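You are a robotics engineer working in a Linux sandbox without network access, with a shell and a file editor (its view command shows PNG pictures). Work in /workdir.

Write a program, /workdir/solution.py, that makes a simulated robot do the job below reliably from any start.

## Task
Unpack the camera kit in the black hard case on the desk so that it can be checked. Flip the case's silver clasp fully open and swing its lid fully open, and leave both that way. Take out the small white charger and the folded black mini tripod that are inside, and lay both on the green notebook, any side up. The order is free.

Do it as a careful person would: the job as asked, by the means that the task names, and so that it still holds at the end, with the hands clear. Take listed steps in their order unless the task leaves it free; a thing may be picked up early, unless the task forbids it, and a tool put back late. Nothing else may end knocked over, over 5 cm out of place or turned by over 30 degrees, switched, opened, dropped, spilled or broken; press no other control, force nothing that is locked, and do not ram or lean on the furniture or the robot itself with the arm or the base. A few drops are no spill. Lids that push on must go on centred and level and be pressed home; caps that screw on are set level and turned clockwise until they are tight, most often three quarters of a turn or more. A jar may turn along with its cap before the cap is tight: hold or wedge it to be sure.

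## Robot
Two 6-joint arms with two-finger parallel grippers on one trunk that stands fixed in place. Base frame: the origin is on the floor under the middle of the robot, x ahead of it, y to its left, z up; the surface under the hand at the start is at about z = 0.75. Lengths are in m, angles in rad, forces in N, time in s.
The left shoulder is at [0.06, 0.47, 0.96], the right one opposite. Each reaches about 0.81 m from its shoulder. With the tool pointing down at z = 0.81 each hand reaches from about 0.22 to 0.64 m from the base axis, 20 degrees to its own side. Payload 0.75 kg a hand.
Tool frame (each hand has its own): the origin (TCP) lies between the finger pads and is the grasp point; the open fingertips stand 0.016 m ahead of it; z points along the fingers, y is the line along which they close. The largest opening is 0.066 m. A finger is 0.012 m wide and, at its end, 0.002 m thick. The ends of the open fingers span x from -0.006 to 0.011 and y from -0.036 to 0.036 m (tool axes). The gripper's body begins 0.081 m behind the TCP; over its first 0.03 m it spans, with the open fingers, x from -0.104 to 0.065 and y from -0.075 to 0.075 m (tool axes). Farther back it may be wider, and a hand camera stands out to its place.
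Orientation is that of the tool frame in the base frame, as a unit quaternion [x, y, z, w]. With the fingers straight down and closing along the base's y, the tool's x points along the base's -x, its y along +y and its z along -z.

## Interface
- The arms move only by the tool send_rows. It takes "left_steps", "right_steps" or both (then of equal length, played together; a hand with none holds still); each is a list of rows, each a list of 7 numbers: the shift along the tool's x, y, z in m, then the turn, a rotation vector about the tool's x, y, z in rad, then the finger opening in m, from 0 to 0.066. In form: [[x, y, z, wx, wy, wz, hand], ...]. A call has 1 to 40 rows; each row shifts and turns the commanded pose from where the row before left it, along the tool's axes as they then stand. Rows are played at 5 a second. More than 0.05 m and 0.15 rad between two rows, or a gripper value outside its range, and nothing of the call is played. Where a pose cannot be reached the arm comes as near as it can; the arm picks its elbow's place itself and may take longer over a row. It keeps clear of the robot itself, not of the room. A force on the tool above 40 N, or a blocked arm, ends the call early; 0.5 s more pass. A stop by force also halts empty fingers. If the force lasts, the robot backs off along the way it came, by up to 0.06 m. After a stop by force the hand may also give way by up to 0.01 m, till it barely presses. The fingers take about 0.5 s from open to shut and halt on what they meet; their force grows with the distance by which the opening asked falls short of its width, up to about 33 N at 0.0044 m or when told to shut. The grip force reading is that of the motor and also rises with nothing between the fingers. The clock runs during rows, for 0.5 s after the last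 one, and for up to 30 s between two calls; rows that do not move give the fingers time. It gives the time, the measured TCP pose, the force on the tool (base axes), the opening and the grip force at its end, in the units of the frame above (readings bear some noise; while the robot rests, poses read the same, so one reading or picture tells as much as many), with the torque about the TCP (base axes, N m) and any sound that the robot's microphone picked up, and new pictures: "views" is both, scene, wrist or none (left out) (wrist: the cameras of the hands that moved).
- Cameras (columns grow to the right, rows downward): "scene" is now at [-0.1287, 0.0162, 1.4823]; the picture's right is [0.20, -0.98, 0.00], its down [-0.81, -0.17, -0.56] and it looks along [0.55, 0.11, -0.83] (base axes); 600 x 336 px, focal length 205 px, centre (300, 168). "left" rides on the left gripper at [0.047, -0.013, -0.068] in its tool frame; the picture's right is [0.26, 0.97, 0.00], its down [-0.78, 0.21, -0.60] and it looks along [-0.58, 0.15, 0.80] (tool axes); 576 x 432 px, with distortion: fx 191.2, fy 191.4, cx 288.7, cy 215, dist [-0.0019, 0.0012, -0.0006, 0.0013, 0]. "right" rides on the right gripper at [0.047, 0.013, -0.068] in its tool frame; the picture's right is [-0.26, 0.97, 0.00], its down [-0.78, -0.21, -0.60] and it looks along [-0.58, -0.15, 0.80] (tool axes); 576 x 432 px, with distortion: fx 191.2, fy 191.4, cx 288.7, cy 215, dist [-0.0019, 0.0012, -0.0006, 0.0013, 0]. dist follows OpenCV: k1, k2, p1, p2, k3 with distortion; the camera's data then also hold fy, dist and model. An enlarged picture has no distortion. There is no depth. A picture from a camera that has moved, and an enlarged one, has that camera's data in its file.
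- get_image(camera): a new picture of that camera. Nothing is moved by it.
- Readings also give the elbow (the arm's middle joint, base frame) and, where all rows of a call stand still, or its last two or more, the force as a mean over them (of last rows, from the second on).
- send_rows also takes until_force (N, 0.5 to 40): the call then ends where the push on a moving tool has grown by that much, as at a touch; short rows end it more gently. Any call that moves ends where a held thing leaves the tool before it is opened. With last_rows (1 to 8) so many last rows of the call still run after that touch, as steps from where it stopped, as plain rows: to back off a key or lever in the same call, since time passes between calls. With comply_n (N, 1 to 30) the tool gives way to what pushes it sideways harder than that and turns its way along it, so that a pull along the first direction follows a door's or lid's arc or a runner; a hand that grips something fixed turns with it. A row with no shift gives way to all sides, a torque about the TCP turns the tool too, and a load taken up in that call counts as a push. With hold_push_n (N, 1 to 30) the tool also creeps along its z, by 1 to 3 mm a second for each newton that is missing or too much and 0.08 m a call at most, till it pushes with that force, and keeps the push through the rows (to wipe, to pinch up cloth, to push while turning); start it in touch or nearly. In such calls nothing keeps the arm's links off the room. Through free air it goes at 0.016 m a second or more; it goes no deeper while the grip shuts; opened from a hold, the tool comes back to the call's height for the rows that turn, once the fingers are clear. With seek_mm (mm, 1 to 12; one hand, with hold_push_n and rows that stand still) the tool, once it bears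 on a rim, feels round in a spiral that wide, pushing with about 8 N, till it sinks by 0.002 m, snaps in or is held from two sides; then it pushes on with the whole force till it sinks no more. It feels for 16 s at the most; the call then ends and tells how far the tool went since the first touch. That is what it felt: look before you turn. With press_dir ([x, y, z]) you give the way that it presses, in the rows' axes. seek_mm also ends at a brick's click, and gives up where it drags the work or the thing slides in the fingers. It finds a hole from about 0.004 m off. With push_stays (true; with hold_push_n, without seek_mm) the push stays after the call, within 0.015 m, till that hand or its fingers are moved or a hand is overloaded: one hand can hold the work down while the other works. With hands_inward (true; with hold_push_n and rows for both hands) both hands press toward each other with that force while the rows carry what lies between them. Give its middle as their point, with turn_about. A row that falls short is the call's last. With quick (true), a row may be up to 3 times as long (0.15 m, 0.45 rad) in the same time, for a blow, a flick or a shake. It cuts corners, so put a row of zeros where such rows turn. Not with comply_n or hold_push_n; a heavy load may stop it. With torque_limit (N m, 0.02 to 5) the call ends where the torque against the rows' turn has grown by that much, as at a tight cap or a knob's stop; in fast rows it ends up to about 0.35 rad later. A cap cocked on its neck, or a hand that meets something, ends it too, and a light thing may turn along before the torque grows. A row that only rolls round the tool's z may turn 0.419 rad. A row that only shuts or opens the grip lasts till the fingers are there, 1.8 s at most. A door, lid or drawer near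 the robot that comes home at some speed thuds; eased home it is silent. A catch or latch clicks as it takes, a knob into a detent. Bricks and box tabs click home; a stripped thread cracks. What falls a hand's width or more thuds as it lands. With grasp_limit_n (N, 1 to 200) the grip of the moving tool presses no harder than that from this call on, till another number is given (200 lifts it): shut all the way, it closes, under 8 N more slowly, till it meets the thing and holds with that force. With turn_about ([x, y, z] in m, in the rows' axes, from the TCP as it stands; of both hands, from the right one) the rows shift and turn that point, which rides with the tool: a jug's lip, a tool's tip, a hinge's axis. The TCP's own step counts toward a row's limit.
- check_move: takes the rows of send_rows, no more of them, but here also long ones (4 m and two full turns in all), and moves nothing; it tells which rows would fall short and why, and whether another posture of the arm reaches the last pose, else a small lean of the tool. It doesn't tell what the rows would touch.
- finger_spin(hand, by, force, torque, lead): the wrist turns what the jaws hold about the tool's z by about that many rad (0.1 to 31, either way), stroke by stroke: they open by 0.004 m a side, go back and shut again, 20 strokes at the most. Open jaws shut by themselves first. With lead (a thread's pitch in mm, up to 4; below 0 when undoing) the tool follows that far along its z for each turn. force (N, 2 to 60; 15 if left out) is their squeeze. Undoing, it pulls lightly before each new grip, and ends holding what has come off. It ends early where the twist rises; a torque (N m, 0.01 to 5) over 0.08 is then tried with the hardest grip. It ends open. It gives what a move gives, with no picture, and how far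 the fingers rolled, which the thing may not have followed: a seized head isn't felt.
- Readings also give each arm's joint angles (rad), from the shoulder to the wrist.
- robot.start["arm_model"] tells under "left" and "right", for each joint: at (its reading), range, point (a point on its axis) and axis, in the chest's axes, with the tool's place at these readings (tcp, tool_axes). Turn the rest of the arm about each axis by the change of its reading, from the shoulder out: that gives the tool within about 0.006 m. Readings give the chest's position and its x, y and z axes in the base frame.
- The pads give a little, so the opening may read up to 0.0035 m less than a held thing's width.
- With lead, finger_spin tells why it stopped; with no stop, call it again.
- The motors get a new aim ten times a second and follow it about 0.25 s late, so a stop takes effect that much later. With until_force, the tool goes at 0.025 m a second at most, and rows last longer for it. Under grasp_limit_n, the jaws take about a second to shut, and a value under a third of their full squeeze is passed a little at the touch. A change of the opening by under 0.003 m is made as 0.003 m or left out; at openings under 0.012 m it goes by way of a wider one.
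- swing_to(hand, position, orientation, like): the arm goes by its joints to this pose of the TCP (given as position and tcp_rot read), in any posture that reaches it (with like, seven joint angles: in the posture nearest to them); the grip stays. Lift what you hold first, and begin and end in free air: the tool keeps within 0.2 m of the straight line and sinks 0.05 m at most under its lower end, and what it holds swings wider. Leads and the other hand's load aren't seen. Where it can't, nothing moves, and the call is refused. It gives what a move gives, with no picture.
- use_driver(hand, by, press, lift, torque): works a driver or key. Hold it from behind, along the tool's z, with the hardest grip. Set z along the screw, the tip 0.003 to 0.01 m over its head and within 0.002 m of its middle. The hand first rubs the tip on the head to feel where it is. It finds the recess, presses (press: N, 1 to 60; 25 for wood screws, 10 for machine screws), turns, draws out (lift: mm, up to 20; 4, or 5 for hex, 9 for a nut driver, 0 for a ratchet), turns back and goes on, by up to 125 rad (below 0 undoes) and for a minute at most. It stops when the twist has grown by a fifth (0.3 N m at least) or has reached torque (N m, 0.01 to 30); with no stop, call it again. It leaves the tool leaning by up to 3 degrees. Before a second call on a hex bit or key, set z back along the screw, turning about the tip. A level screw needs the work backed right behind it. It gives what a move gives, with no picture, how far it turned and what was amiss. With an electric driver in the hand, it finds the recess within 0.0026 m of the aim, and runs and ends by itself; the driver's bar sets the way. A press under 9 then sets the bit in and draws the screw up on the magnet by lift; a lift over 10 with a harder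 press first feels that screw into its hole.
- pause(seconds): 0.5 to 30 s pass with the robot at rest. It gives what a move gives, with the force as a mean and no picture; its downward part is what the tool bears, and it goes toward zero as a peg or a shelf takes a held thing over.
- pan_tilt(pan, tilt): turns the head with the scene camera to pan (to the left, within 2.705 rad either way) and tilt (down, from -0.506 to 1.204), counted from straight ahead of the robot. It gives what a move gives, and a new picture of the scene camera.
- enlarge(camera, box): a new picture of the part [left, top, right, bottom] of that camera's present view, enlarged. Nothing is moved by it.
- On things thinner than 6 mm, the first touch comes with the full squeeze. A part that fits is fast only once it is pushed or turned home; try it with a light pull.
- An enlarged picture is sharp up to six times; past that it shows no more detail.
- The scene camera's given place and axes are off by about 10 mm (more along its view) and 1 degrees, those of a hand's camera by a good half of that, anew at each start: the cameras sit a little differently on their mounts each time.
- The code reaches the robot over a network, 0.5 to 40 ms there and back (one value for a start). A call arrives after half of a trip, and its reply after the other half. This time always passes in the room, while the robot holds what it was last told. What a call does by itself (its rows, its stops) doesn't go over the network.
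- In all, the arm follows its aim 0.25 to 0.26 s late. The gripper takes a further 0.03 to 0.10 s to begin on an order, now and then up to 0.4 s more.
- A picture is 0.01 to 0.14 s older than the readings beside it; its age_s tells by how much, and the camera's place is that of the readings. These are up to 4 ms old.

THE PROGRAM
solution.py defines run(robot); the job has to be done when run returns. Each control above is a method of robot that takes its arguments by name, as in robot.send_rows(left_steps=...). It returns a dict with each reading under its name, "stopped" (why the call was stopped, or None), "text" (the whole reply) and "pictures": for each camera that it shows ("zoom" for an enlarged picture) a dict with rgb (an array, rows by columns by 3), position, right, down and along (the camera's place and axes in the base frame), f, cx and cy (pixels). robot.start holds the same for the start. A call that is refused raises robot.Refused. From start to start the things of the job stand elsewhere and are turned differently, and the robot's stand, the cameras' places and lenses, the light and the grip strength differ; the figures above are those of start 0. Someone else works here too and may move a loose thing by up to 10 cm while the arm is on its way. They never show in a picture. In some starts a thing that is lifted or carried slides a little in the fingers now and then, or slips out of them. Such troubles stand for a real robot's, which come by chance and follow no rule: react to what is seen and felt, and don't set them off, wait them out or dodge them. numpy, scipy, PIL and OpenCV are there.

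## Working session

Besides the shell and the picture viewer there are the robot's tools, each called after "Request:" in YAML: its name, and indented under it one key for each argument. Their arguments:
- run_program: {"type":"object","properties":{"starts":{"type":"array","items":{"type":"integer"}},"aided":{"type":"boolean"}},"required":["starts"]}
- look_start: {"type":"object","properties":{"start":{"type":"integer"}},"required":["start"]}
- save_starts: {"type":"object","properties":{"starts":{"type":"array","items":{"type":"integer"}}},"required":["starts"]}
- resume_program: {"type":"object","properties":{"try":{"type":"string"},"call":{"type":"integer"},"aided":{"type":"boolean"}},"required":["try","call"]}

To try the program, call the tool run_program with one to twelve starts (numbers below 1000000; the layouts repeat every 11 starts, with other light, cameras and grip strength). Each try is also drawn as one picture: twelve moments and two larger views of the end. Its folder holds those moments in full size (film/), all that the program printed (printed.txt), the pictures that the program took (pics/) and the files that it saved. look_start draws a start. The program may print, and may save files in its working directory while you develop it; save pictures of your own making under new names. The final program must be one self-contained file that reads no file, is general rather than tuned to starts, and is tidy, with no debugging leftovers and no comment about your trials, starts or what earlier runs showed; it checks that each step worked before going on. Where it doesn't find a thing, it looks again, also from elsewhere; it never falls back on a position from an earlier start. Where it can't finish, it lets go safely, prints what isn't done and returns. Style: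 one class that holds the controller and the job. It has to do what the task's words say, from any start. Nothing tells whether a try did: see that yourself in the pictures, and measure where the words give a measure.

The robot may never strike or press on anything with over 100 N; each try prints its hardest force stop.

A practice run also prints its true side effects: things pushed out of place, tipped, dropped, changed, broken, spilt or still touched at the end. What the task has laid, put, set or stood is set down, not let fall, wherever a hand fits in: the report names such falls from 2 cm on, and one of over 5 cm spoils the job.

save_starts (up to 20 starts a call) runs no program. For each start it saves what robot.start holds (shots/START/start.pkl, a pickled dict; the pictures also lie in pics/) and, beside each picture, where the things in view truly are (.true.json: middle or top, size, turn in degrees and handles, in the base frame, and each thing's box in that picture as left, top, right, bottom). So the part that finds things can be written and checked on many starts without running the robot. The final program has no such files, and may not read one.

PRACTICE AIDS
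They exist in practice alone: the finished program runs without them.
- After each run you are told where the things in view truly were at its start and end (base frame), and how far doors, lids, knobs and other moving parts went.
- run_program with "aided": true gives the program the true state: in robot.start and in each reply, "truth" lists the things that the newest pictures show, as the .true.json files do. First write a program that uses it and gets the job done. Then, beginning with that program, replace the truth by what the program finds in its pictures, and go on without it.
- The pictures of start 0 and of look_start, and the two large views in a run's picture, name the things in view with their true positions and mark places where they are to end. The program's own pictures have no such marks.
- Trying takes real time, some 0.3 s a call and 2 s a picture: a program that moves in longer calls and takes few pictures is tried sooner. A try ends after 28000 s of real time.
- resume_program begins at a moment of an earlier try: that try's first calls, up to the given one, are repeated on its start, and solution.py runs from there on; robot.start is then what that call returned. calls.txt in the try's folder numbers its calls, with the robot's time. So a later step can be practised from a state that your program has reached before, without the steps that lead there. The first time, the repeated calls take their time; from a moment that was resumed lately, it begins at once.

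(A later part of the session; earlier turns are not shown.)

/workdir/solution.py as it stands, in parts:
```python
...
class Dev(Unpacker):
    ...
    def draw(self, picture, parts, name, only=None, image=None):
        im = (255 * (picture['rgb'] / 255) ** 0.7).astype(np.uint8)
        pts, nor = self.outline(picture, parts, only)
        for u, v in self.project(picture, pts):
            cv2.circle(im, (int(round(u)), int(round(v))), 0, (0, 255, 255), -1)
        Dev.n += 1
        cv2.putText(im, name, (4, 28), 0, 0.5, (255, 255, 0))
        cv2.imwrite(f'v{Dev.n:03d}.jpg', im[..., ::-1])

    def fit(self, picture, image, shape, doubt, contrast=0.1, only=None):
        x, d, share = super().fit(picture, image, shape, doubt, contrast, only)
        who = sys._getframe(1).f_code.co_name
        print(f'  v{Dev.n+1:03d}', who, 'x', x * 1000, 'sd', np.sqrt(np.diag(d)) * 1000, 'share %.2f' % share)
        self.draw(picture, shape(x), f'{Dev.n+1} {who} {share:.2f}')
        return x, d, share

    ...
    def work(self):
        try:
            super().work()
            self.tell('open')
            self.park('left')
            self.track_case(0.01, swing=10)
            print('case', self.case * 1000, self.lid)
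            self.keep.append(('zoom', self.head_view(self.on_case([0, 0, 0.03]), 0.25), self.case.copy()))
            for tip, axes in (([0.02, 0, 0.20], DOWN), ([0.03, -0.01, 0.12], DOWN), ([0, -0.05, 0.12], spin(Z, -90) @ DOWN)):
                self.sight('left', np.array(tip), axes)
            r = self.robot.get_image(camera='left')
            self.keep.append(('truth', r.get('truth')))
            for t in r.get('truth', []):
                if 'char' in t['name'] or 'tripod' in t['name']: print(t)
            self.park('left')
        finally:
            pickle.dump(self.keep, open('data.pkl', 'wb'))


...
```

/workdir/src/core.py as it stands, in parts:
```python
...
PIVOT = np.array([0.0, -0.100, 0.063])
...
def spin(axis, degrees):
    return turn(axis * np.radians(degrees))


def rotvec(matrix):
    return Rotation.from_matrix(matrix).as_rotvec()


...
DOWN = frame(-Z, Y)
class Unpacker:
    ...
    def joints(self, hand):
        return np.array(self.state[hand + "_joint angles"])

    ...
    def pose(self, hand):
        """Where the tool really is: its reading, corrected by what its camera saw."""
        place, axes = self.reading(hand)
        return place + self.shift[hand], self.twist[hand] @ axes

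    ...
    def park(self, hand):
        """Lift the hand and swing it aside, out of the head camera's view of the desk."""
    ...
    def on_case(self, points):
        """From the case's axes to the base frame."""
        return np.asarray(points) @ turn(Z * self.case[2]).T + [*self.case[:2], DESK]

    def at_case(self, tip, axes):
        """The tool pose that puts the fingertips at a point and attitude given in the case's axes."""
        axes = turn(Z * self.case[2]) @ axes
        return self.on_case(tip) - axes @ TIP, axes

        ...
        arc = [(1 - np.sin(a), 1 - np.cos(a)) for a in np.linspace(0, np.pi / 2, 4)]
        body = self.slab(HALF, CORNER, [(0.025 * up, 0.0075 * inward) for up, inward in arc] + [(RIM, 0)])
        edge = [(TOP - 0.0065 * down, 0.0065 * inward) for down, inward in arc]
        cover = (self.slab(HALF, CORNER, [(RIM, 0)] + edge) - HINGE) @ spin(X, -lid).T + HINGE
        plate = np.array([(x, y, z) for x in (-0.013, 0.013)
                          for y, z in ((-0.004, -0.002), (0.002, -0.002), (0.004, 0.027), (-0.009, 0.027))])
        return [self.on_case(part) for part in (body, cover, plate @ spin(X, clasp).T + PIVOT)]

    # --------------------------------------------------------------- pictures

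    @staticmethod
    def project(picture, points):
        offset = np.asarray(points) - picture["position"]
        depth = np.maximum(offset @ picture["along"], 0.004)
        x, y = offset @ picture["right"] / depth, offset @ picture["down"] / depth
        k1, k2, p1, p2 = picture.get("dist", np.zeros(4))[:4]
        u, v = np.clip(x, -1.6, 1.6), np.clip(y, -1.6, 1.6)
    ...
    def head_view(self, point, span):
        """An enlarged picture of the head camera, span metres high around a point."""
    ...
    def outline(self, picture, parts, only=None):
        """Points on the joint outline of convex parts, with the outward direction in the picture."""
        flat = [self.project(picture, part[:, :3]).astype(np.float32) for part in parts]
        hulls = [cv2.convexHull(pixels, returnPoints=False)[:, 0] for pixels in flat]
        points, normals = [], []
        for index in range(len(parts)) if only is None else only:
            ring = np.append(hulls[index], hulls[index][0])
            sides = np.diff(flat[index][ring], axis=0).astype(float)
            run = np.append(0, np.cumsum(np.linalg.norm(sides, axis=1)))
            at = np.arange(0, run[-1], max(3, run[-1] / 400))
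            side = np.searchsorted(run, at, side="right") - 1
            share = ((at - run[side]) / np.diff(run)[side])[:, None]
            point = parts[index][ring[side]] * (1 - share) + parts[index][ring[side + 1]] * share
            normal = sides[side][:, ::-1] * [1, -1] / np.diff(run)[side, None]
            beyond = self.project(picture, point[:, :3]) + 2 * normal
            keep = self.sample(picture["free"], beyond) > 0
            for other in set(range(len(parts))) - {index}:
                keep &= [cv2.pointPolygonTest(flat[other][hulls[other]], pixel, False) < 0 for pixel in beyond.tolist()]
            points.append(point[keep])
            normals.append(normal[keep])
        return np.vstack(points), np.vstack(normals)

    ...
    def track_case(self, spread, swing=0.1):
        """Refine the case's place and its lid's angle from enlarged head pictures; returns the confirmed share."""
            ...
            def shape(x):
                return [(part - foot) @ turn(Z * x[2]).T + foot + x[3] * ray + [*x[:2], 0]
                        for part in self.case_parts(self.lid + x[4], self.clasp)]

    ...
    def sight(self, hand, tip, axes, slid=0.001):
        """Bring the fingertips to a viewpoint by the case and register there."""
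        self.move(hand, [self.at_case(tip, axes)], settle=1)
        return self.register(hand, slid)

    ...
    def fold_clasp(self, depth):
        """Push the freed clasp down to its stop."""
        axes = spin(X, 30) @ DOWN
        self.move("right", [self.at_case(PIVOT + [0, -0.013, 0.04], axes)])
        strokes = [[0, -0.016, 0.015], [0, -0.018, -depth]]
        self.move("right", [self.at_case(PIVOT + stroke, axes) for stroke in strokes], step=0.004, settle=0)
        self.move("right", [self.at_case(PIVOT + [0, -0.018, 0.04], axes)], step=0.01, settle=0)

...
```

View /workdir/viz/m.png

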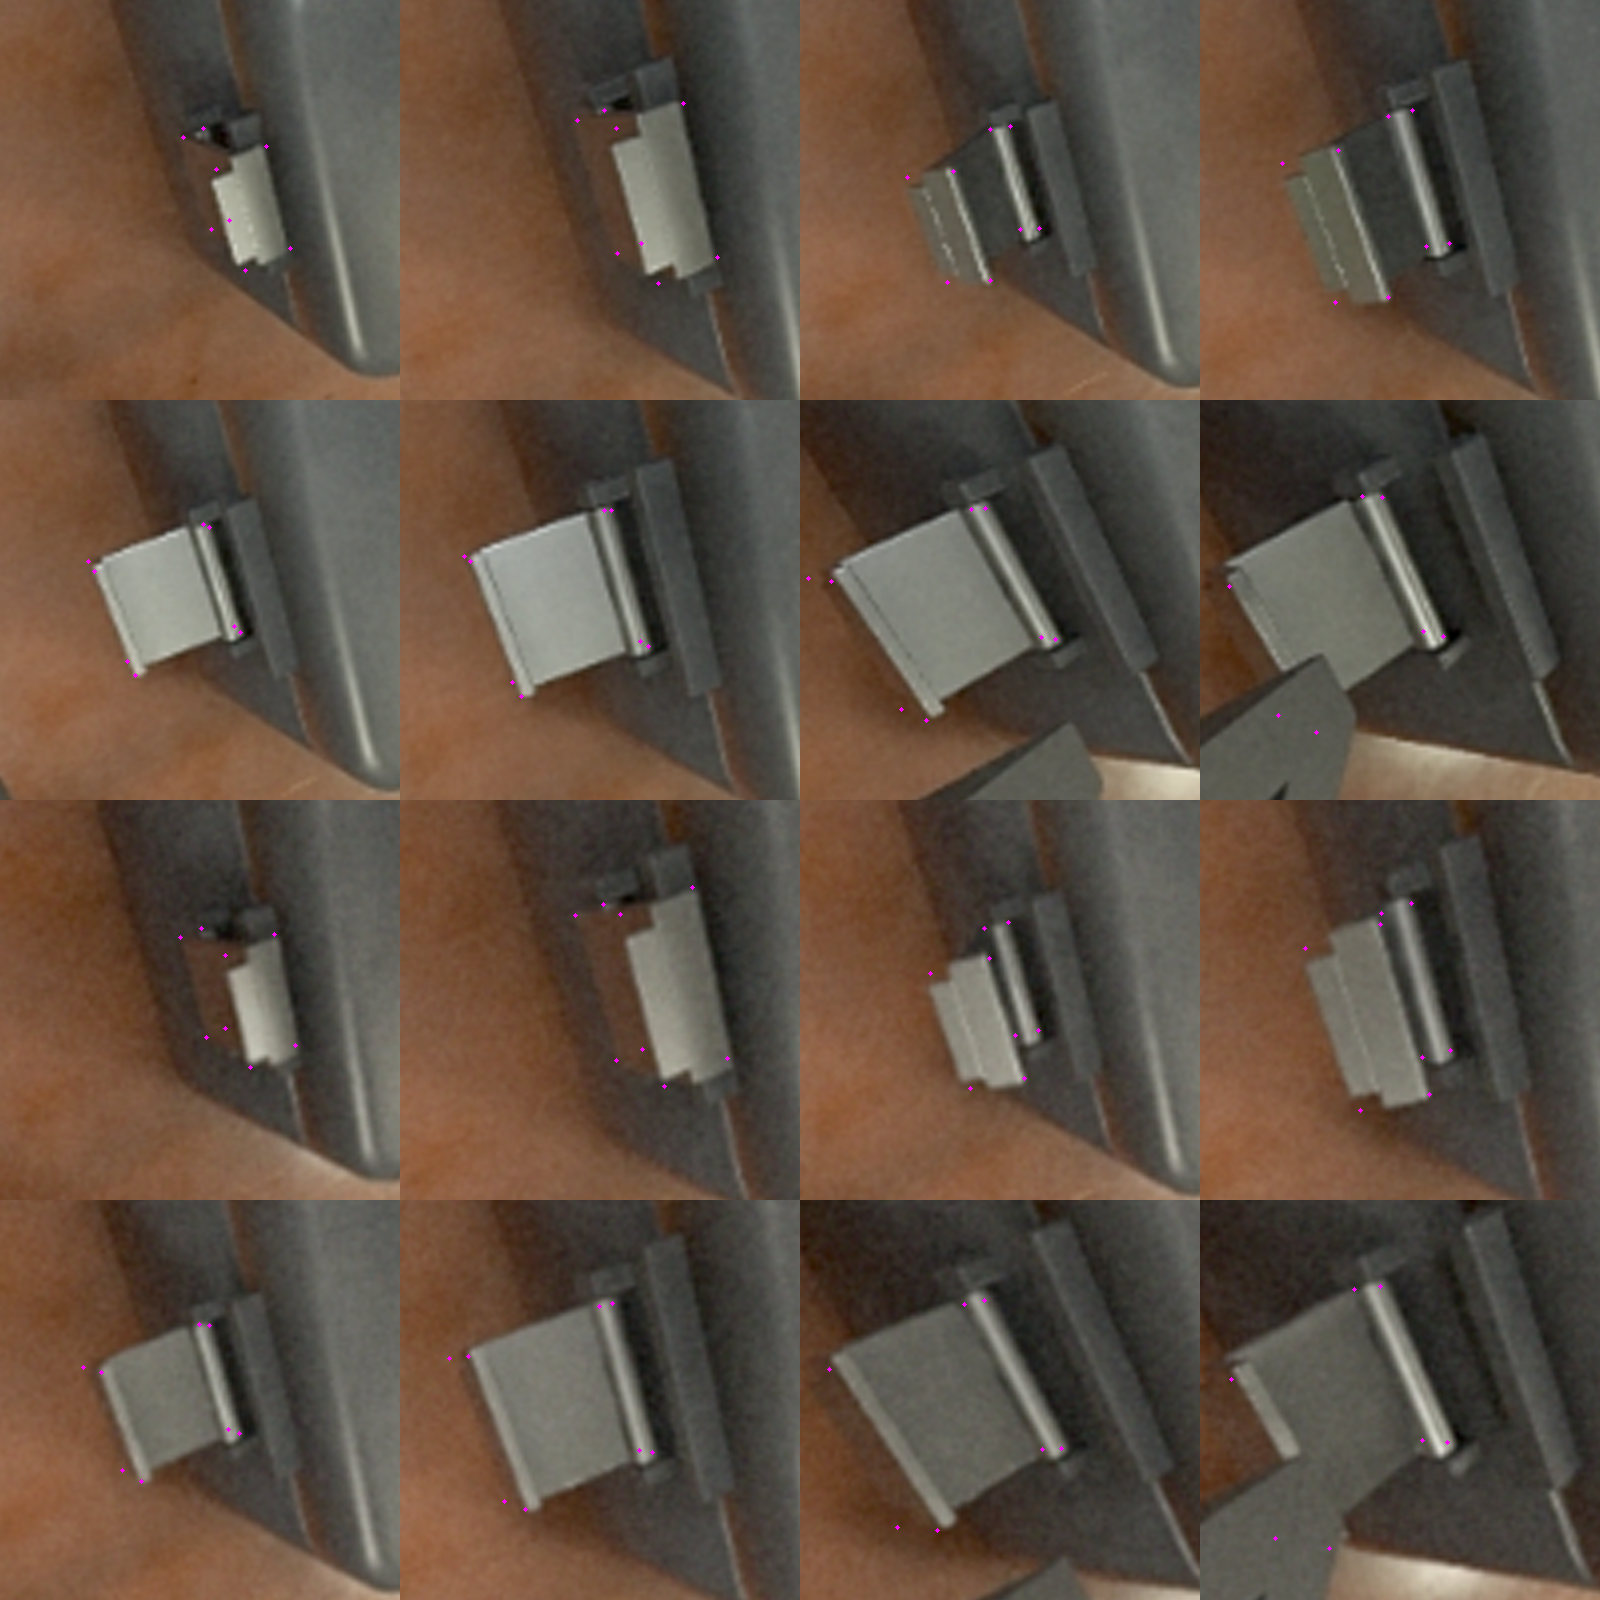

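```bash
cd /workdir; python - <<'EOF'
s=open('src/core.py').read()
def rep(a,b):
    global s
    assert s.count(a)==1,a
    s=s.replace(a,b)
rep('''            at = np.arange(0, run[-1], max(3, run[-1] / 400))
''','''            at = np.linspace(0, run[-1], int(min(run[-1] / 3, 400)), endpoint=False)
''')
rep('''        self.move("right", [self.at_case(PIVOT + [0, -0.013, 0.04], axes)])
        strokes = [[0, -0.016, 0.015], [0, -0.018, -depth]]
''','''        self.move("right", [self.at_case(PIVOT + [0, -0.007, 0.04], axes)])
        strokes = [[0, -0.008, 0.02], [0, -0.013, 0.01], [0, -0.018, 0], [0, -0.019, -depth]]
''')
open('src/core.py','w').write(s)
EOF
cat > src/dev.py <<'EOF'


import pickle, sys, traceback
np.set_printoptions(suppress=True, linewidth=200, precision=1)
LOG = open('log.txt', 'w')


def log(*a):
    print(*a, file=LOG, flush=True)


class Dev(Unpacker):
    n = 0
    keep = []

    def truth(self):
        r = self.robot.enlarge(camera='scene', box=[0, 0, 600, 336])
        return {t['name']: t for t in r.get('truth', [])}

    def tell(self, what):
        t = self.truth()
        log('##', what, 't', self.state['time'], [(k[-7:], v.get('now'), v['centre'], v.get('yaw')) for k, v in t.items() if 'case' in k or 'char' in k or 'mini' in k])
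        return t

    def draw(self, picture, parts, name, only=None, image=None):
        im = (255 * (picture['rgb'] / 255) ** 0.7).astype(np.uint8)
        pts, nor = self.outline(picture, parts, only)
        for u, v in self.project(picture, pts):
            cv2.circle(im, (int(round(u)), int(round(v))), 0, (0, 255, 255), -1)
        Dev.n += 1
        cv2.putText(im, name, (4, 28), 0, 0.5, (255, 255, 0))
        cv2.imwrite(f'v{Dev.n:03d}.jpg', im[..., ::-1])

    def fit(self, picture, image, shape, doubt, contrast=0.1, only=None):
        x, d, share = super().fit(picture, image, shape, doubt, contrast, only)
        who = sys._getframe(1).f_code.co_name
        log(f'  v{Dev.n+1:03d}', who, 'x', x * 1000, 'sd', np.sqrt(np.diag(d)) * 1000, 'share %.2f' % share)
        self.draw(picture, shape(x), f'{Dev.n+1} {who} {share:.2f}')
        return x, d, share

    def register(self, hand, slid=0.001):
        p = super().register(hand, slid)
        log('   ', hand, 'shift', self.shift[hand] * 1000, 'twist', np.degrees(rotvec(self.twist[hand])))
        self.keep.append(('reg', hand, p, self.case.copy(), self.lid, self.clasp, self.pose(hand)))
        return p

    def view_clasp(self):
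        self.move('right', [self.at_case(PIVOT + [0, -0.1, 0.12], spin(X, 30) @ DOWN)], settle=0)
        case = self.case.copy()
        self.track_case(0.008)
        t = self.tell('clasp')
        self.keep.append(('clasp', self.head_view(self.on_case([0, -0.04, 0.06]), 0.24), self.case.copy(), self.lid, t))
        self.case = case
        return super().view_clasp()

    def move(self, hand, poses, step=0.035, settle=2):
        ok = super().move(hand, poses, step, settle)
        p, R = self.pose(hand)
        s = [l for l in self.state['text'].split('\n') if 'sound' in l or 'hear' in l]
        log('  ', sys._getframe(1).f_code.co_name, hand, 'err', (p - poses[-1][0]) * 1000, 'F', self.state[hand + '_force'], 'q5 %.2f' % self.joints(hand)[5], '' if ok else self.state['text'][:200], s or '')
        return ok

    def lift_lid(self, angle):
        super().lift_lid(angle)
        self.tell('lifted')

    def work(self):
        try:
            super().work()
            self.park('left')
            self.track_case(0.01, swing=10)
            t = self.tell('open')
            log('case', self.case * 1000, self.lid)
            self.keep.append(('clasp', self.head_view(self.on_case([0, -0.04, 0.06]), 0.24), self.case.copy(), self.lid, t))
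            self.keep.append(('scene', self.robot.get_image(camera='scene')['pictures']['scene'], self.case.copy(), t))
            for tip, axes in (([0.02, -0.01, 0.22], DOWN), ([0.045, -0.02, 0.17], DOWN), ([0.0, -0.02, 0.14], DOWN)):
                p = self.sight('left', np.array(tip), axes)
                r = self.robot.get_image(camera='left')
                self.keep.append(('inside', p, self.case.copy(), self.lid, {t['name']: t for t in r.get('truth', [])}))
            self.park('left')
        except Exception:
            log(traceback.format_exc())
            print(traceback.format_exc()[-300:])
        finally:
            pickle.dump(self.keep, open('data.pkl', 'wb'))


def run(robot):
    Dev(robot).work()
EOF
cat src/core.py src/dev.py > solution.py
```

```text
(no output)
```

Request:
run_program:
  starts: [0,2,3,4,5,6,7,8,9,10]
  aided: true

```text
start 0: the program ran to its end; ended at 117 s after 97 calls; force stops 0; side effects: none; picture: runs/014_start0/film.png
truly, at the start (base frame, m): hard case clasp middle [0.36, -0.003, 0.826], turned to 0.0 degrees (shut 0.0, open 100.0); hard case lid middle [0.36, 0.099, 0.849], turned to -0.0 degrees (shut 0.0, open 115.0); notebook middle [0.327, -0.307, 0.756], turned -88.0 degrees; hard case middle [0.36, 0.096, 0.789], turned 0.0 degrees
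truly, at the end (base frame, m): hard case clasp middle [0.361, -0.01, 0.808], turned to 100.0 degrees (shut 0.0, open 100.0); hard case lid middle [0.36, 0.257, 0.909], turned to 115.0 degrees (shut 0.0, open 115.0); plug charger middle [0.336, 0.102, 0.766], turned -90.0 degrees; notebook middle [0.327, -0.307, 0.756], turned -88.0 degrees; folded mini tripod middle [0.395, 0.047, 0.766], turned -90.0 degrees
truly, parts that move: hard case clasp turns from 0 (shut) to 100 (open) degrees: 0 at the start, 0 to 100 on the way, 100 at the end; hard case lid turns from 0 (shut) to 115 (open) degrees: -0 at the start, -0 to 115 on the way, 115 at the end; cable drawer slides from 0 (shut) to 312 (open) mm: 0 at the start, 0 to 0 on the way, 0 at the end; pencil drawer slides from 0 (shut) to 312 (open) mm: 0 at the start, 0 to 0 on the way, 0 at the end; front tripod leg turns from 0 (shut) to 55 (open) degrees: -0 at the start, -0 to -0 on the way, -0 at the end; rear tripod leg turns from 0 (shut) to 55 (open) degrees: -0 at the start, -0 to -0 on the way, -0 at the end; lower tripod leg turns from 0 (shut) to 55 (open) degrees: -0 at the start, -0 to -0 on the way, -0 at the end

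start 2: the program ran to its end; ended at 122 s after 98 calls; force stops 0; side effects: none; picture: runs/014_start2/film.png
truly, at the start (base frame, m): hard case clasp middle [0.36, -0.003, 0.826], turned to 0.0 degrees (shut 0.0, open 100.0); hard case lid middle [0.36, 0.099, 0.849], turned to -0.0 degrees (shut 0.0, open 115.0); notebook middle [0.397, -0.291, 0.756], turned -7.0 degrees; hard case middle [0.36, 0.096, 0.789], turned 0.0 degrees
truly, at the end (base frame, m): hard case clasp middle [0.357, 0.006, 0.808], turned to 100.0 degrees (shut 0.0, open 100.0); hard case lid middle [0.372, 0.273, 0.909], turned to 115.0 degrees (shut 0.0, open 115.0); plug charger middle [0.338, 0.12, 0.766], turned -93.0 degrees; notebook middle [0.397, -0.291, 0.756], turned -7.0 degrees; folded mini tripod middle [0.394, 0.061, 0.766], turned -94.0 degrees; hard case middle [0.363, 0.115, 0.789], turned -3.0 degrees
truly, parts that move: hard case clasp turns from 0 (shut) to 100 (open) degrees: 0 at the start, 0 to 100 on the way, 100 at the end; hard case lid turns from 0 (shut) to 115 (open) degrees: -0 at the start, -0 to 115 on the way, 115 at the end; cable drawer slides from 0 (shut) to 312 (open) mm: 0 at the start, 0 to 0 on the way, 0 at the end; pencil drawer slides from 0 (shut) to 312 (open) mm: 0 at the start, 0 to 0 on the way, 0 at the end; lower tripod leg turns from 0 (shut) to 55 (open) degrees: -0 at the start, -0 to -0 on the way, -0 at the end; front tripod leg turns from 0 (shut) to 55 (open) degrees: -0 at the start, -0 to -0 on the way, -0 at the end; rear tripod leg turns from 0 (shut) to 55 (open) degrees: -0 at the start, -0 to -0 on the way, -0 at the end

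start 3: the program ran to its end; ended at 122 s after 101 calls; force stops 0; side effects: none; picture: runs/014_start3/film.png
truly, at the start (base frame, m): hard case clasp middle [0.36, 0.047, 0.826], turned to 0.0 degrees (shut 0.0, open 100.0); hard case lid middle [0.36, 0.149, 0.849], turned to -0.0 degrees (shut 0.0, open 115.0); notebook middle [0.364, -0.16, 0.756], turned -124.0 degrees; hard case middle [0.36, 0.146, 0.789], turned 0.0 degrees
truly, at the end (base frame, m): hard case clasp middle [0.356, 0.063, 0.808], turned to 100.0 degrees (shut 0.0, open 100.0); hard case lid middle [0.384, 0.329, 0.909], turned to 115.0 degrees (shut 0.0, open 115.0); plug charger middle [0.343, 0.177, 0.766], turned -96.0 degrees; notebook middle [0.364, -0.16, 0.756], turned -124.0 degrees; folded mini tripod middle [0.395, 0.116, 0.766], turned -97.0 degrees; hard case middle [0.367, 0.171, 0.789], turned -6.0 degrees; front tripod leg middle [0.392, 0.174, 0.774], turned to -0.0 degrees (shut 0.0, open 55.0); rear tripod leg middle [0.405, 0.172, 0.769], turned to -0.0 degrees (shut 0.0, open 55.0); lower tripod leg middle [0.395, 0.174, 0.76], turned to -0.0 degrees (shut 0.0, open 55.0)
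truly, parts that move: hard case clasp turns from 0 (shut) to 100 (open) degrees: 0 at the start, 0 to 100 on the way, 100 at the end; hard case lid turns from 0 (shut) to 115 (open) degrees: -0 at the start, -0 to 115 on the way, 115 at the end; cable drawer slides from 0 (shut) to 312 (open) mm: 0 at the start, 0 to 0 on the way, 0 at the end; pencil drawer slides from 0 (shut) to 312 (open) mm: 0 at the start, 0 to 0 on the way, 0 at the end; front tripod leg turns from 0 (shut) to 55 (open) degrees: -0 at the start, -0 to -0 on the way, -0 at the end; lower tripod leg turns from 0 (shut) to 55 (open) degrees: -0 at the start, -0 to -0 on the way, -0 at the end; rear tripod leg turns from 0 (shut) to 55 (open) degrees: -0 at the start, -0 to -0 on the way, -0 at the end

start 4: the program ran to its end; ended at 127 s after 103 calls; force stops 0; side effects: none; picture: runs/014_start4/film.png
truly, at the start (base frame, m): hard case clasp middle [0.36, 0.047, 0.826], turned to 0.0 degrees (shut 0.0, open 100.0); hard case lid middle [0.36, 0.149, 0.849], turned to -0.0 degrees (shut 0.0, open 115.0); notebook middle [0.36, -0.249, 0.756], turned -139.0 degrees; hard case middle [0.36, 0.146, 0.789], turned 0.0 degrees
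truly, at the end (base frame, m): hard case clasp middle [0.362, 0.045, 0.808], turned to 100.0 degrees (shut 0.0, open 100.0); hard case lid middle [0.36, 0.312, 0.909], turned to 115.0 degrees (shut 0.0, open 115.0); plug charger middle [0.337, 0.157, 0.766], turned -90.0 degrees; notebook middle [0.36, -0.249, 0.756], turned -139.0 degrees; folded mini tripod middle [0.396, 0.103, 0.766], turned -90.0 degrees; hard case middle [0.361, 0.153, 0.789], turned 1.0 degrees; front tripod leg middle [0.386, 0.16, 0.774], turned to -0.0 degrees (shut 0.0, open 55.0); rear tripod leg middle [0.399, 0.16, 0.769], turned to -0.0 degrees (shut 0.0, open 55.0); lower tripod leg middle [0.388, 0.16, 0.76], turned to -0.0 degrees (shut 0.0, open 55.0)
truly, parts that move: hard case clasp turns from 0 (shut) to 100 (open) degrees: 0 at the start, 0 to 100 on the way, 100 at the end; hard case lid turns from 0 (shut) to 115 (open) degrees: -0 at the start, -0 to 115 on the way, 115 at the end; cable drawer slides from 0 (shut) to 312 (open) mm: 0 at the start, 0 to 0 on the way, 0 at the end; pencil drawer slides from 0 (shut) to 312 (open) mm: 0 at the start, 0 to 0 on the way, 0 at the end; front tripod leg turns from 0 (shut) to 55 (open) degrees: -0 at the start, -0 to -0 on the way, -0 at the end; lower tripod leg turns from 0 (shut) to 55 (open) degrees: -0 at the start, -0 to -0 on the way, -0 at the end; rear tripod leg turns from 0 (shut) to 55 (open) degrees: -0 at the start, -0 to -0 on the way, -0 at the end

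start 5: the program ran to its end; ended at 131 s after 105 calls; force stops 0; side effects: none; picture: runs/014_start5/film.png
truly, at the start (base frame, m): hard case clasp middle [0.41, 0.047, 0.826], turned to 0.0 degrees (shut 0.0, open 100.0); hard case lid middle [0.41, 0.149, 0.849], turned to -0.0 degrees (shut 0.0, open 115.0); notebook middle [0.345, -0.189, 0.756], turned -21.0 degrees; hard case middle [0.41, 0.146, 0.789], turned 0.0 degrees
truly, at the end (base frame, m): hard case clasp middle [0.403, 0.049, 0.808], turned to 100.0 degrees (shut 0.0, open 100.0); hard case lid middle [0.416, 0.316, 0.909], turned to 115.0 degrees (shut 0.0, open 115.0); plug charger middle [0.384, 0.162, 0.766], turned -92.0 degrees; notebook middle [0.345, -0.189, 0.756], turned -21.0 degrees; folded mini tripod middle [0.44, 0.105, 0.766], turned -93.0 degrees; hard case middle [0.408, 0.157, 0.789], turned -3.0 degrees; front tripod leg middle [0.433, 0.162, 0.774], turned to -0.0 degrees (shut 0.0, open 55.0)
truly, parts that move: hard case clasp turns from 0 (shut) to 100 (open) degrees: 0 at the start, 0 to 100 on the way, 100 at the end; hard case lid turns from 0 (shut) to 115 (open) degrees: -0 at the start, -0 to 115 on the way, 115 at the end; cable drawer slides from 0 (shut) to 312 (open) mm: 0 at the start, 0 to 0 on the way, 0 at the end; pencil drawer slides from 0 (shut) to 312 (open) mm: 0 at the start, 0 to 0 on the way, 0 at the end; front tripod leg turns from 0 (shut) to 55 (open) degrees: -0 at the start, -0 to -0 on the way, -0 at the end; rear tripod leg turns from 0 (shut) to 55 (open) degrees: -0 at the start, -0 to -0 on the way, -0 at the end; lower tripod leg turns from 0 (shut) to 55 (open) degrees: -0 at the start, -0 to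 -0 on the way, -0 at the end

start 6: the program ran to its end; ended at 128 s after 105 calls; force stops 0; side effects: none; picture: runs/014_start6/film.png
truly, at the start (base frame, m): hard case clasp middle [0.36, 0.047, 0.826], turned to 0.0 degrees (shut 0.0, open 100.0); hard case lid middle [0.36, 0.149, 0.849], turned to -0.0 degrees (shut 0.0, open 115.0); notebook middle [0.305, -0.18, 0.756], turned -169.0 degrees; hard case middle [0.36, 0.146, 0.789], turned 0.0 degrees
truly, at the end (base frame, m): hard case clasp middle [0.36, 0.043, 0.808], turned to 100.0 degrees (shut 0.0, open 100.0); hard case lid middle [0.36, 0.31, 0.909], turned to 115.0 degrees (shut 0.0, open 115.0); plug charger middle [0.335, 0.155, 0.766], turned -90.0 degrees; notebook middle [0.305, -0.18, 0.756], turned -169.0 degrees; folded mini tripod middle [0.394, 0.1, 0.766], turned -91.0 degrees; hard case middle [0.36, 0.151, 0.789], turned 0.0 degrees; front tripod leg middle [0.385, 0.157, 0.774], turned to -0.0 degrees (shut 0.0, open 55.0); rear tripod leg middle [0.398, 0.157, 0.769], turned to -0.0 degrees (shut 0.0, open 55.0); lower tripod leg middle [0.387, 0.157, 0.76], turned to -0.0 degrees (shut 0.0, open 55.0)
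truly, parts that move: hard case clasp turns from 0 (shut) to 100 (open) degrees: 0 at the start, 0 to 100 on the way, 100 at the end; hard case lid turns from 0 (shut) to 115 (open) degrees: -0 at the start, -0 to 115 on the way, 115 at the end; cable drawer slides from 0 (shut) to 312 (open) mm: 0 at the start, 0 to 0 on the way, 0 at the end; pencil drawer slides from 0 (shut) to 312 (open) mm: 0 at the start, 0 to 0 on the way, 0 at the end; front tripod leg turns from 0 (shut) to 55 (open) degrees: -0 at the start, -0 to -0 on the way, -0 at the end; lower tripod leg turns from 0 (shut) to 55 (open) degrees: -0 at the start, -0 to -0 on the way, -0 at the end; rear tripod leg turns from 0 (shut) to 55 (open) degrees: -0 at the start, -0 to -0 on the way, -0 at the end

start 7: the program ran to its end; ended at 126 s after 101 calls; force stops 0; side effects: none; picture: runs/014_start7/film.png
truly, at the start (base frame, m): hard case clasp middle [0.36, -0.003, 0.826], turned to 0.0 degrees (shut 0.0, open 100.0); hard case lid middle [0.36, 0.099, 0.849], turned to -0.0 degrees (shut 0.0, open 115.0); notebook middle [0.318, -0.336, 0.756], turned -144.0 degrees; hard case middle [0.36, 0.096, 0.789], turned 0.0 degrees
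truly, at the end (base frame, m): hard case clasp middle [0.359, 0.003, 0.808], turned to 100.0 degrees (shut 0.0, open 100.0); hard case lid middle [0.382, 0.269, 0.909], turned to 115.0 degrees (shut 0.0, open 115.0); plug charger middle [0.343, 0.116, 0.766], turned -95.0 degrees; notebook middle [0.318, -0.336, 0.756], turned -144.0 degrees; folded mini tripod middle [0.397, 0.057, 0.766], turned -96.0 degrees
truly, parts that move: hard case clasp turns from 0 (shut) to 100 (open) degrees: 0 at the start, 0 to 100 on the way, 100 at the end; hard case lid turns from 0 (shut) to 115 (open) degrees: -0 at the start, -0 to 115 on the way, 115 at the end; cable drawer slides from 0 (shut) to 312 (open) mm: 0 at the start, 0 to 0 on the way, 0 at the end; pencil drawer slides from 0 (shut) to 312 (open) mm: 0 at the start, 0 to 0 on the way, 0 at the end; front tripod leg turns from 0 (shut) to 55 (open) degrees: -0 at the start, -0 to -0 on the way, -0 at the end; lower tripod leg turns from 0 (shut) to 55 (open) degrees: -0 at the start, -0 to -0 on the way, -0 at the end; rear tripod leg turns from 0 (shut) to 55 (open) degrees: -0 at the start, -0 to -0 on the way, -0 at the end

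start 8: the program ran to its end; ended at 126 s after 103 calls; force stops 0; side effects: none; picture: runs/014_start8/film.png
truly, at the start (base frame, m): hard case clasp middle [0.36, -0.003, 0.826], turned to 0.0 degrees (shut 0.0, open 100.0); hard case lid middle [0.36, 0.099, 0.849], turned to -0.0 degrees (shut 0.0, open 115.0); notebook middle [0.344, -0.303, 0.756], turned 131.0 degrees; hard case middle [0.36, 0.096, 0.789], turned 0.0 degrees
truly, at the end (base frame, m): hard case clasp middle [0.361, -0.009, 0.808], turned to 100.0 degrees (shut 0.0, open 100.0); hard case lid middle [0.36, 0.259, 0.909], turned to 115.0 degrees (shut 0.0, open 115.0); plug charger middle [0.336, 0.104, 0.766], turned -90.0 degrees; notebook middle [0.344, -0.303, 0.756], turned 131.0 degrees; folded mini tripod middle [0.395, 0.049, 0.766], turned -90.0 degrees
truly, parts that move: hard case clasp turns from 0 (shut) to 100 (open) degrees: 0 at the start, 0 to 100 on the way, 100 at the end; hard case lid turns from 0 (shut) to 115 (open) degrees: -0 at the start, -0 to 115 on the way, 115 at the end; cable drawer slides from 0 (shut) to 312 (open) mm: 0 at the start, 0 to 0 on the way, 0 at the end; pencil drawer slides from 0 (shut) to 312 (open) mm: 0 at the start, 0 to 0 on the way, 0 at the end; front tripod leg turns from 0 (shut) to 55 (open) degrees: -0 at the start, -0 to -0 on the way, -0 at the end; rear tripod leg turns from 0 (shut) to 55 (open) degrees: -0 at the start, -0 to -0 on the way, -0 at the end; lower tripod leg turns from 0 (shut) to 55 (open) degrees: -0 at the start, -0 to -0 on the way, -0 at the end

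start 9: the program ran to its end; ended at 128 s after 103 calls; force stops 0; side effects: none; picture: runs/014_start9/film.png
truly, at the start (base frame, m): hard case clasp middle [0.36, -0.003, 0.826], turned to 0.0 degrees (shut 0.0, open 100.0); hard case lid middle [0.36, 0.099, 0.849], turned to -0.0 degrees (shut 0.0, open 115.0); notebook middle [0.3, -0.221, 0.756], turned -21.0 degrees; hard case middle [0.36, 0.096, 0.789], turned 0.0 degrees
truly, at the end (base frame, m): hard case clasp middle [0.362, -0.01, 0.808], turned to 100.0 degrees (shut 0.0, open 100.0); hard case lid middle [0.36, 0.257, 0.909], turned to 115.0 degrees (shut 0.0, open 115.0); plug charger middle [0.336, 0.102, 0.766], turned -90.0 degrees; notebook middle [0.3, -0.221, 0.756], turned -21.0 degrees; folded mini tripod middle [0.395, 0.048, 0.766], turned -90.0 degrees
truly, parts that move: hard case clasp turns from 0 (shut) to 100 (open) degrees: 0 at the start, 0 to 100 on the way, 100 at the end; hard case lid turns from 0 (shut) to 115 (open) degrees: -0 at the start, -0 to 115 on the way, 115 at the end; cable drawer slides from 0 (shut) to 312 (open) mm: 0 at the start, 0 to 0 on the way, 0 at the end; pencil drawer slides from 0 (shut) to 312 (open) mm: 0 at the start, 0 to 0 on the way, 0 at the end; front tripod leg turns from 0 (shut) to 55 (open) degrees: -0 at the start, -0 to -0 on the way, -0 at the end; lower tripod leg turns from 0 (shut) to 55 (open) degrees: -0 at the start, -0 to -0 on the way, -0 at the end; rear tripod leg turns from 0 (shut) to 55 (open) degrees: -0 at the start, -0 to -0 on the way, -0 at the end

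start 10: the program ran to its end; ended at 128 s after 106 calls; force stops 0; side effects: none; picture: runs/014_start10/film.png
truly, at the start (base frame, m): hard case clasp middle [0.36, 0.047, 0.826], turned to 0.0 degrees (shut 0.0, open 100.0); hard case lid middle [0.36, 0.149, 0.849], turned to -0.0 degrees (shut 0.0, open 115.0); notebook middle [0.295, -0.085, 0.756], turned -170.0 degrees; hard case middle [0.36, 0.146, 0.789], turned 0.0 degrees
truly, at the end (base frame, m): hard case clasp middle [0.363, 0.045, 0.808], turned to 100.0 degrees (shut 0.0, open 100.0); hard case lid middle [0.361, 0.312, 0.909], turned to 115.0 degrees (shut 0.0, open 115.0); plug charger middle [0.337, 0.157, 0.766], turned -90.0 degrees; notebook middle [0.295, -0.085, 0.756], turned -170.0 degrees; folded mini tripod middle [0.396, 0.102, 0.766], turned -90.0 degrees; hard case middle [0.362, 0.153, 0.789], turned 0.0 degrees; front tripod leg middle [0.386, 0.159, 0.774], turned to -0.0 degrees (shut 0.0, open 55.0); rear tripod leg middle [0.399, 0.159, 0.769], turned to -0.0 degrees (shut 0.0, open 55.0); lower tripod leg middle [0.389, 0.159, 0.76], turned to -0.0 degrees (shut 0.0, open 55.0)
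truly, parts that move: hard case clasp turns from 0 (shut) to 100 (open) degrees: 0 at the start, 0 to 100 on the way, 100 at the end; hard case lid turns from 0 (shut) to 115 (open) degrees: -0 at the start, -0 to 115 on the way, 115 at the end; cable drawer slides from 0 (shut) to 312 (open) mm: 0 at the start, 0 to 0 on the way, 0 at the end; pencil drawer slides from 0 (shut) to 312 (open) mm: 0 at the start, 0 to 0 on the way, 0 at the end; front tripod leg turns from 0 (shut) to 55 (open) degrees: -0 at the start, -0 to -0 on the way, -0 at the end; lower tripod leg turns from 0 (shut) to 55 (open) degrees: -0 at the start, -0 to -0 on the way, -0 at the end; rear tripod leg turns from 0 (shut) to 55 (open) degrees: -0 at the start, -0 to -0 on the way, -0 at the end
```

```bash
cd /workdir; for s in 0 2 3 4 5 6 7 8 9 10; do echo "start $s"; python - <<EOF
import re,ast
L=open('runs/014_start$s/log.txt').read().split('\n')
out=[]
for l in L:
    if l.startswith('##'):
        t={k:v for k,*v in ast.literal_eval(l[l.index('[('):])}
        out.append('%s c%s l%s y%s'%(l.split()[1],t.get('e clasp',[None])[0],t.get('ase lid',[None])[0],t.get('rd case',[0,[0,0]])[1][1]))
print(' | '.join(out))
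print('   ',[l.strip().replace('shift','').replace('twist','') for l in L if 'left shift' in l])
print('   shares',[l.split()[-1] for l in L if 'share' in l])
EOF
done
```

```text
start 0
clasp c0.0 l-0.0 y0.096 | clasp c45.4 l-0.0 y0.098 | clasp c100.0 l-0.0 y0.097 | lifted c100.0 l30.2 y0.098 | open c100.0 l115.0 y0
    ['left  [10.9  5.6 -2.6]  [ 3.3 -1.5 -3.6]', 'left  [12.8  4.3 -3.5]  [ 4.3 -0.7 -4.4]', 'left  [ 9.8  3.1 -4. ]  [ 5.  -1.2 -3.1]', 'left  [ 9.5  2.4 -4.3]  [ 5.3 -1.1 -3.3]', 'left  [ 9.5  4.1 -3.8]  [ 5.2 -1.4 -4. ]']
   shares ['0.94', '0.75', '0.85', '0.62', '0.89', '0.62', '0.88', '0.62', '0.90', '0.79', '0.76', '0.67', '0.88', '0.76', '0.78', '0.58', '0.89', '0.78', '0.97', '0.95', '0.80', '0.75', '0.85', '0.82', '0.88', '0.82', '0.83', '0.77', '0.83']
start 2
clasp c0.0 l-0.0 y0.096 | clasp c38.9 l-0.0 y0.097 | clasp c100.0 l-0.0 y0.096 | lifted c100.0 l28.7 y0.099 | open c100.0 l115.0 y0.115
    ['left  [-22.1 -13.3  -1.3]  [-2.4  0.8  1.7]', 'left  [-17.1 -15.7   0.3]  [-2.1  2.8  2.4]', 'left  [-18.  -16.4   1.7]  [-2.4  3.7  1.6]', 'left  [-17.  -17.    2.2]  [-2.4  3.9  1.8]', 'left  [-17.  -17.2   2.2]  [-1.8  3.6  2.8]']
   shares ['0.82', '0.93', '0.70', '0.61', '0.72', '0.60', '0.76', '0.62', '0.84', '0.63', '0.73', '0.59', '0.69', '0.66', '0.70', '0.60', '0.86', '0.72', '0.90', '0.92', '0.76', '0.74', '0.76', '0.81', '0.85', '0.77', '0.81', '0.72', '0.84']
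start 3
clasp c0.0 l-0.0 y0.146 | clasp c55.6 l-0.0 y0.149 | clasp c100.0 l-0.0 y0.149 | lifted c100.0 l31.4 y0.15 | open c100.0 l115.0 y0.171
    ['left  [-12.9 -19.2  -0.4]  [ 0.  -0.2  0.2]', 'left  [-10.4 -17.6   0.3]  [-0.5  0.9  0.5]', 'left  [ -9.2 -16.9   0.7]  [0.1 1.6 0.5]', 'left  [ -8.7 -16.1   0.4]  [0.2 1.6 0.7]', 'left  [ -8.5 -15.2   1. ]  [0.2 1.5 1. ]']
   shares ['0.90', '0.95', '0.77', '0.70', '0.78', '0.72', '0.76', '0.71', '0.80', '0.75', '0.74', '0.69', '0.91', '0.73', '0.74', '0.69', '0.90', '0.75', '0.95', '0.77', '0.83', '0.78', '0.91', '0.84', '0.84', '0.74', '0.83', '0.76', '0.82']
start 4
clasp c0.0 l-0.0 y0.146 | clasp c60.2 l-0.0 y0.149 | clasp c100.0 l-0.0 y0.149 | lifted c100.0 l28.6 y0.152 | open c100.0 l115.0 y0.153
    ['left  [ 22.  -10.3  -0.1]  [-1.1  0.1 -0.2]', 'left  [23.2 -9.8 -0.1]  [-1.2  0.9 -0.3]', 'left  [25.2 -6.7 -0.3]  [-0.5  0.4  0.2]', 'left  [25.3 -5.8 -0.3]  [-0.5  0.4  0.4]', 'left  [24.9 -4.9  0.3]  [-0.8  0.2  0.5]']
   shares ['0.99', '0.98', '0.65', '0.68', '0.88', '0.67', '0.89', '0.67', '0.83', '0.79', '0.84', '0.65', '0.88', '0.74', '0.83', '0.67', '0.91', '0.81', '0.96', '0.89', '0.83', '0.77', '0.91', '0.83', '0.86', '0.72', '0.82', '0.74', '0.84']
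start 5
clasp c0.0 l-0.0 y0.146 | clasp c61.1 l-0.0 y0.152 | clasp c100.0 l-0.0 y0.153 | lifted c100.0 l28.6 y0.155 | open c100.0 l115.0 y0.157
    ['left  [ -6.1 -27.   -2.1]  [-0.2 -4.2  0.9]', 'left  [ -2.9 -25.7  -1.6]  [-0.1 -2.9  0.9]', 'left  [ -4.  -23.7  -1.4]  [ 1.1 -2.6  1.1]', 'left  [ -3.8 -22.8  -1.5]  [ 1.1 -2.6  1.2]', 'left  [ -3.9 -22.1  -0.9]  [ 1.  -2.6  0.8]']
   shares ['0.92', '0.97', '0.74', '0.68', '0.73', '0.68', '0.74', '0.68', '0.90', '0.80', '0.71', '0.67', '0.88', '0.76', '0.72', '0.68', '0.90', '0.80', '0.94', '0.82', '0.88', '0.86', '0.68', '0.73', '0.84', '0.75', '0.83', '0.75', '0.84']
start 6
clasp c0.0 l-0.0 y0.146 | clasp c51.0 l-0.0 y0.148 | clasp c100.0 l-0.0 y0.148 | lifted c100.0 l28.6 y0.151 | open c100.0 l115.0 y0.151
    ['left  [2.9 9.1 0.1]  [-1.   2.1 -1.5]', 'left  [ 4.4 11.1 -0.4]  [-1.1  2.7 -1.2]', 'left  [ 5.  12.5 -0.5]  [-0.6  2.4 -1.2]', 'left  [ 5.1 13.4 -0.5]  [-0.7  2.2 -1. ]', 'left  [ 4.9 14.5  0.2]  [-0.6  2.  -0.6]']
   shares ['0.91', '1.00', '0.81', '0.72', '0.82', '0.68', '0.77', '0.70', '0.87', '0.69', '0.84', '0.69', '0.90', '0.73', '0.84', '0.71', '0.77', '0.71', '0.99', '0.89', '0.69', '0.70', '0.88', '0.80', '0.93', '0.77', '0.83', '0.76', '0.85']
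start 7
clasp c0.0 l-0.0 y0.096 | clasp c47.8 l-0.0 y0.098 | clasp c100.0 l-0.0 y0.098 | lifted c100.0 l29.1 y0.098 | open c100.0 l115.0 y0
    ['left  [-12.6  10.9  -0.6]  [-0.8 -0.9 -0.3]', 'left  [-11.1   8.5  -0. ]  [ 0.4 -0.2 -0.3]', 'left  [-8.6  8.2  1.5]  [ 0.6  1.9 -0.1]', 'left  [-7.7  7.1  1.2]  [1.  2.2 0.1]', 'left  [-6.9  8.1  1.2]  [1.1 2.  0.3]']
   shares ['0.72', '1.00', '0.66', '0.62', '0.77', '0.63', '0.88', '0.61', '0.92', '0.71', '0.68', '0.56', '0.91', '0.71', '0.61', '0.56', '0.90', '0.76', '0.92', '0.46', '0.80', '0.75', '0.87', '0.72', '0.79', '0.71', '0.82', '0.76', '0.83']
start 8
clasp c0.0 l-0.0 y0.096 | clasp c49.6 l-0.0 y0.098 | clasp c100.0 l-0.0 y0.098 | lifted c100.0 l28.6 y0.1 | open c100.0 l115.0 y0
    ['left  [ 1.2  2.8 -2.3]  [ 1.5 -3.  -1.2]', 'left  [ 2.6  2.6 -2.6]  [ 1.6 -2.4 -1.6]', 'left  [ 0.4  1.9 -2.6]  [ 2.6 -2.3 -0.7]', 'left  [ 0.5  2.8 -2.8]  [ 2.7 -2.1 -0.9]', 'left  [ 0.3  3.4 -2.2]  [ 2.4 -2.5 -1.4]']
   shares ['0.92', '0.96', '0.88', '0.62', '0.73', '0.62', '0.67', '0.62', '0.91', '0.79', '0.61', '0.56', '0.93', '0.80', '0.81', '0.60', '0.91', '0.81', '0.95', '0.77', '0.85', '0.82', '0.86', '0.81', '0.89', '0.78', '0.85', '0.78', '0.84']
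start 9
clasp c0.0 l-0.0 y0.096 | clasp c44.7 l-0.0 y0.098 | clasp c100.0 l-0.0 y0.098 | lifted c100.0 l30.6 y0.099 | open c100.0 l115.0 y0
    ['left  [ 6.5 -1.5 -1.1]  [ 1.3  0.7 -0.5]', 'left  [ 7.7 -2.3 -1.2]  [ 1.6  1.3 -0.8]', 'left  [ 6.5 -2.5 -1.7]  [ 2.1  0.7 -0.3]', 'left  [ 5.8 -1.4 -1.5]  [ 2.1  0.8 -0.4]', 'left  [ 5.8 -1.1 -0.7]  [ 1.9  0.5 -0.6]']
   shares ['0.72', '0.94', '0.78', '0.62', '0.76', '0.65', '0.77', '0.61', '0.81', '0.76', '0.80', '0.62', '0.69', '0.69', '0.82', '0.63', '0.72', '0.78', '1.00', '0.94', '0.80', '0.74', '0.88', '0.81', '0.90', '0.83', '0.81', '0.76', '0.84']
start 10
clasp c0.0 l-0.0 y0.146 | clasp c58.4 l-0.0 y0.15 | clasp c100.0 l-0.0 y0.151 | lifted c100.0 l27.9 y0.153 | open c100.0 l115.0 y0.153
    ['left  [-5.4 -0.1 -1.7]  [ 1.5  0.9 -1.6]', 'left  [-5.3 -1.1 -1.4]  [ 1.8  1.3 -1.7]', 'left  [-6.4  1.9 -1.8]  [ 2.8  0.4 -0.7]', 'left  [-6.7  3.3 -1.1]  [ 2.7  0.3 -0.8]', 'left  [-6.5  3.3 -1. ]  [ 2.5  0.1 -1. ]']
   shares ['0.92', '0.99', '0.85', '0.68', '0.87', '0.69', '0.86', '0.70', '0.91', '0.75', '0.84', '0.70', '0.88', '0.70', '0.81', '0.69', '0.93', '0.74', '0.97', '0.94', '0.84', '0.73', '0.89', '0.82', '0.91', '0.77', '0.86', '0.78', '0.75']
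```

```bash
cd /workdir; grep -n -A14 "lifted" runs/014_start3/log.txt | cut -c1-200; ls runs/014_start3/film; cat runs/014_start3/calls.txt | sed -n 60,90p | tr '\n' ';'
```

```text
60:## lifted t 77.2 [('e clasp', 100.0, [0.362, 0.042, 0.808], None), ('ase lid', 31.4, [0.361, 0.178, 0.896], None), ('charger', None, [0.336, 0.154, 0.766], -90.0), (' tripod', None, [0.395, 0.1, 0.
61-  v023 track_case x [   0.3    5.5    7.2    3.5 6865.9] sd [  0.8   0.8  13.4   4.  681.9] share 0.91
62-  v024 track_case x [-0.2 -0.1 -0.5  1.9 21.9] sd [  0.5   0.5   8.    2.6 422.4] share 0.84
63-   open_lid left err [ 0.3 -0.3  0.3] F [0.5, 13.3, 4.0] q5 1.69  
64-   open_lid left err [-0.9  0.1  0.8] F [-1.2, -4.4, 4.4] q5 1.53  
65-   open_lid left err [-1.5 -0.8  1.9] F [1.0, -12.9, -6.2] q5 1.38  
66-   open_lid right err [1.2 2.7 0.3] F [15.2, 14.1, -3.3] q5 0.75  
67-   park right err [3.7 4.1 9.7] F [14.0, 7.8, 1.2] q5 1.10  
68-   open_lid left err [-0.9 -0.4  3.3] F [2.8, -2.4, 5.0] q5 0.73  
69-   open_lid left err [-1.6 -1.3  5.1] F [3.1, -3.3, -8.1] q5 1.11  
70-  v025 track_case x [   7.    20.4 -100.6    3.3 -807.2] sd [  0.6   0.9   7.6   3.1 782.2] share 0.84
71-  v026 track_case x [   0.1    0.4   -3.     2.  -592.2] sd [  0.4   0.5   4.7   2.  494. ] share 0.74
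72-## open t 112.8 [('e clasp', 100.0, [0.356, 0.063, 0.808], None), ('ase lid', 115.0, [0.384, 0.329, 0.909], None), ('charger', None, [0.343, 0.177, 0.766], -96.0), (' tripod', None, [0.395, 0.116, 
73-case [ 360.8  160.6 -107.3] 113.60060596935044
74-   sight left err [-0.8  0.8  0.6] F [-11.9, 12.6, -3.0] q5 1.46  
00_0s.png
01_5s.png
02_16s.png
03_27s.png
04_42s.png
05_54s.png
06_66s.png
07_77s.png
08_90s.png
09_104s.png
10_113s.png
11_122s.png
60 60.0 s send_rows;61 61.2 s swing_to;62 63.2 s send_rows;63 64.5 s send_rows;64 64.5 s get_image;65 65.9 s send_rows;66 65.9 s get_image;67 67.1 s send_rows;68 68.5 s send_rows;69 69.8 s send_rows;70 71.7 s send_rows;71 77.2 s send_rows;72 77.2 s enlarge;73 77.2 s enlarge;74 77.4 s enlarge;75 82.1 s send_rows;76 83.4 s send_rows;77 85.9 s send_rows;78 89.6 s send_rows;79 91.1 s send_rows;80 93.2 s send_rows;81 95.2 s swing_to;82 103.8 s send_rows;83 108.1 s send_rows;84 111.4 s send_rows;85 112.8 s swing_to;86 112.8 s enlarge;87 113.0 s enlarge;88 113.2 s enlarge;89 113.2 s enlarge;90 113.2 s get_image;
```

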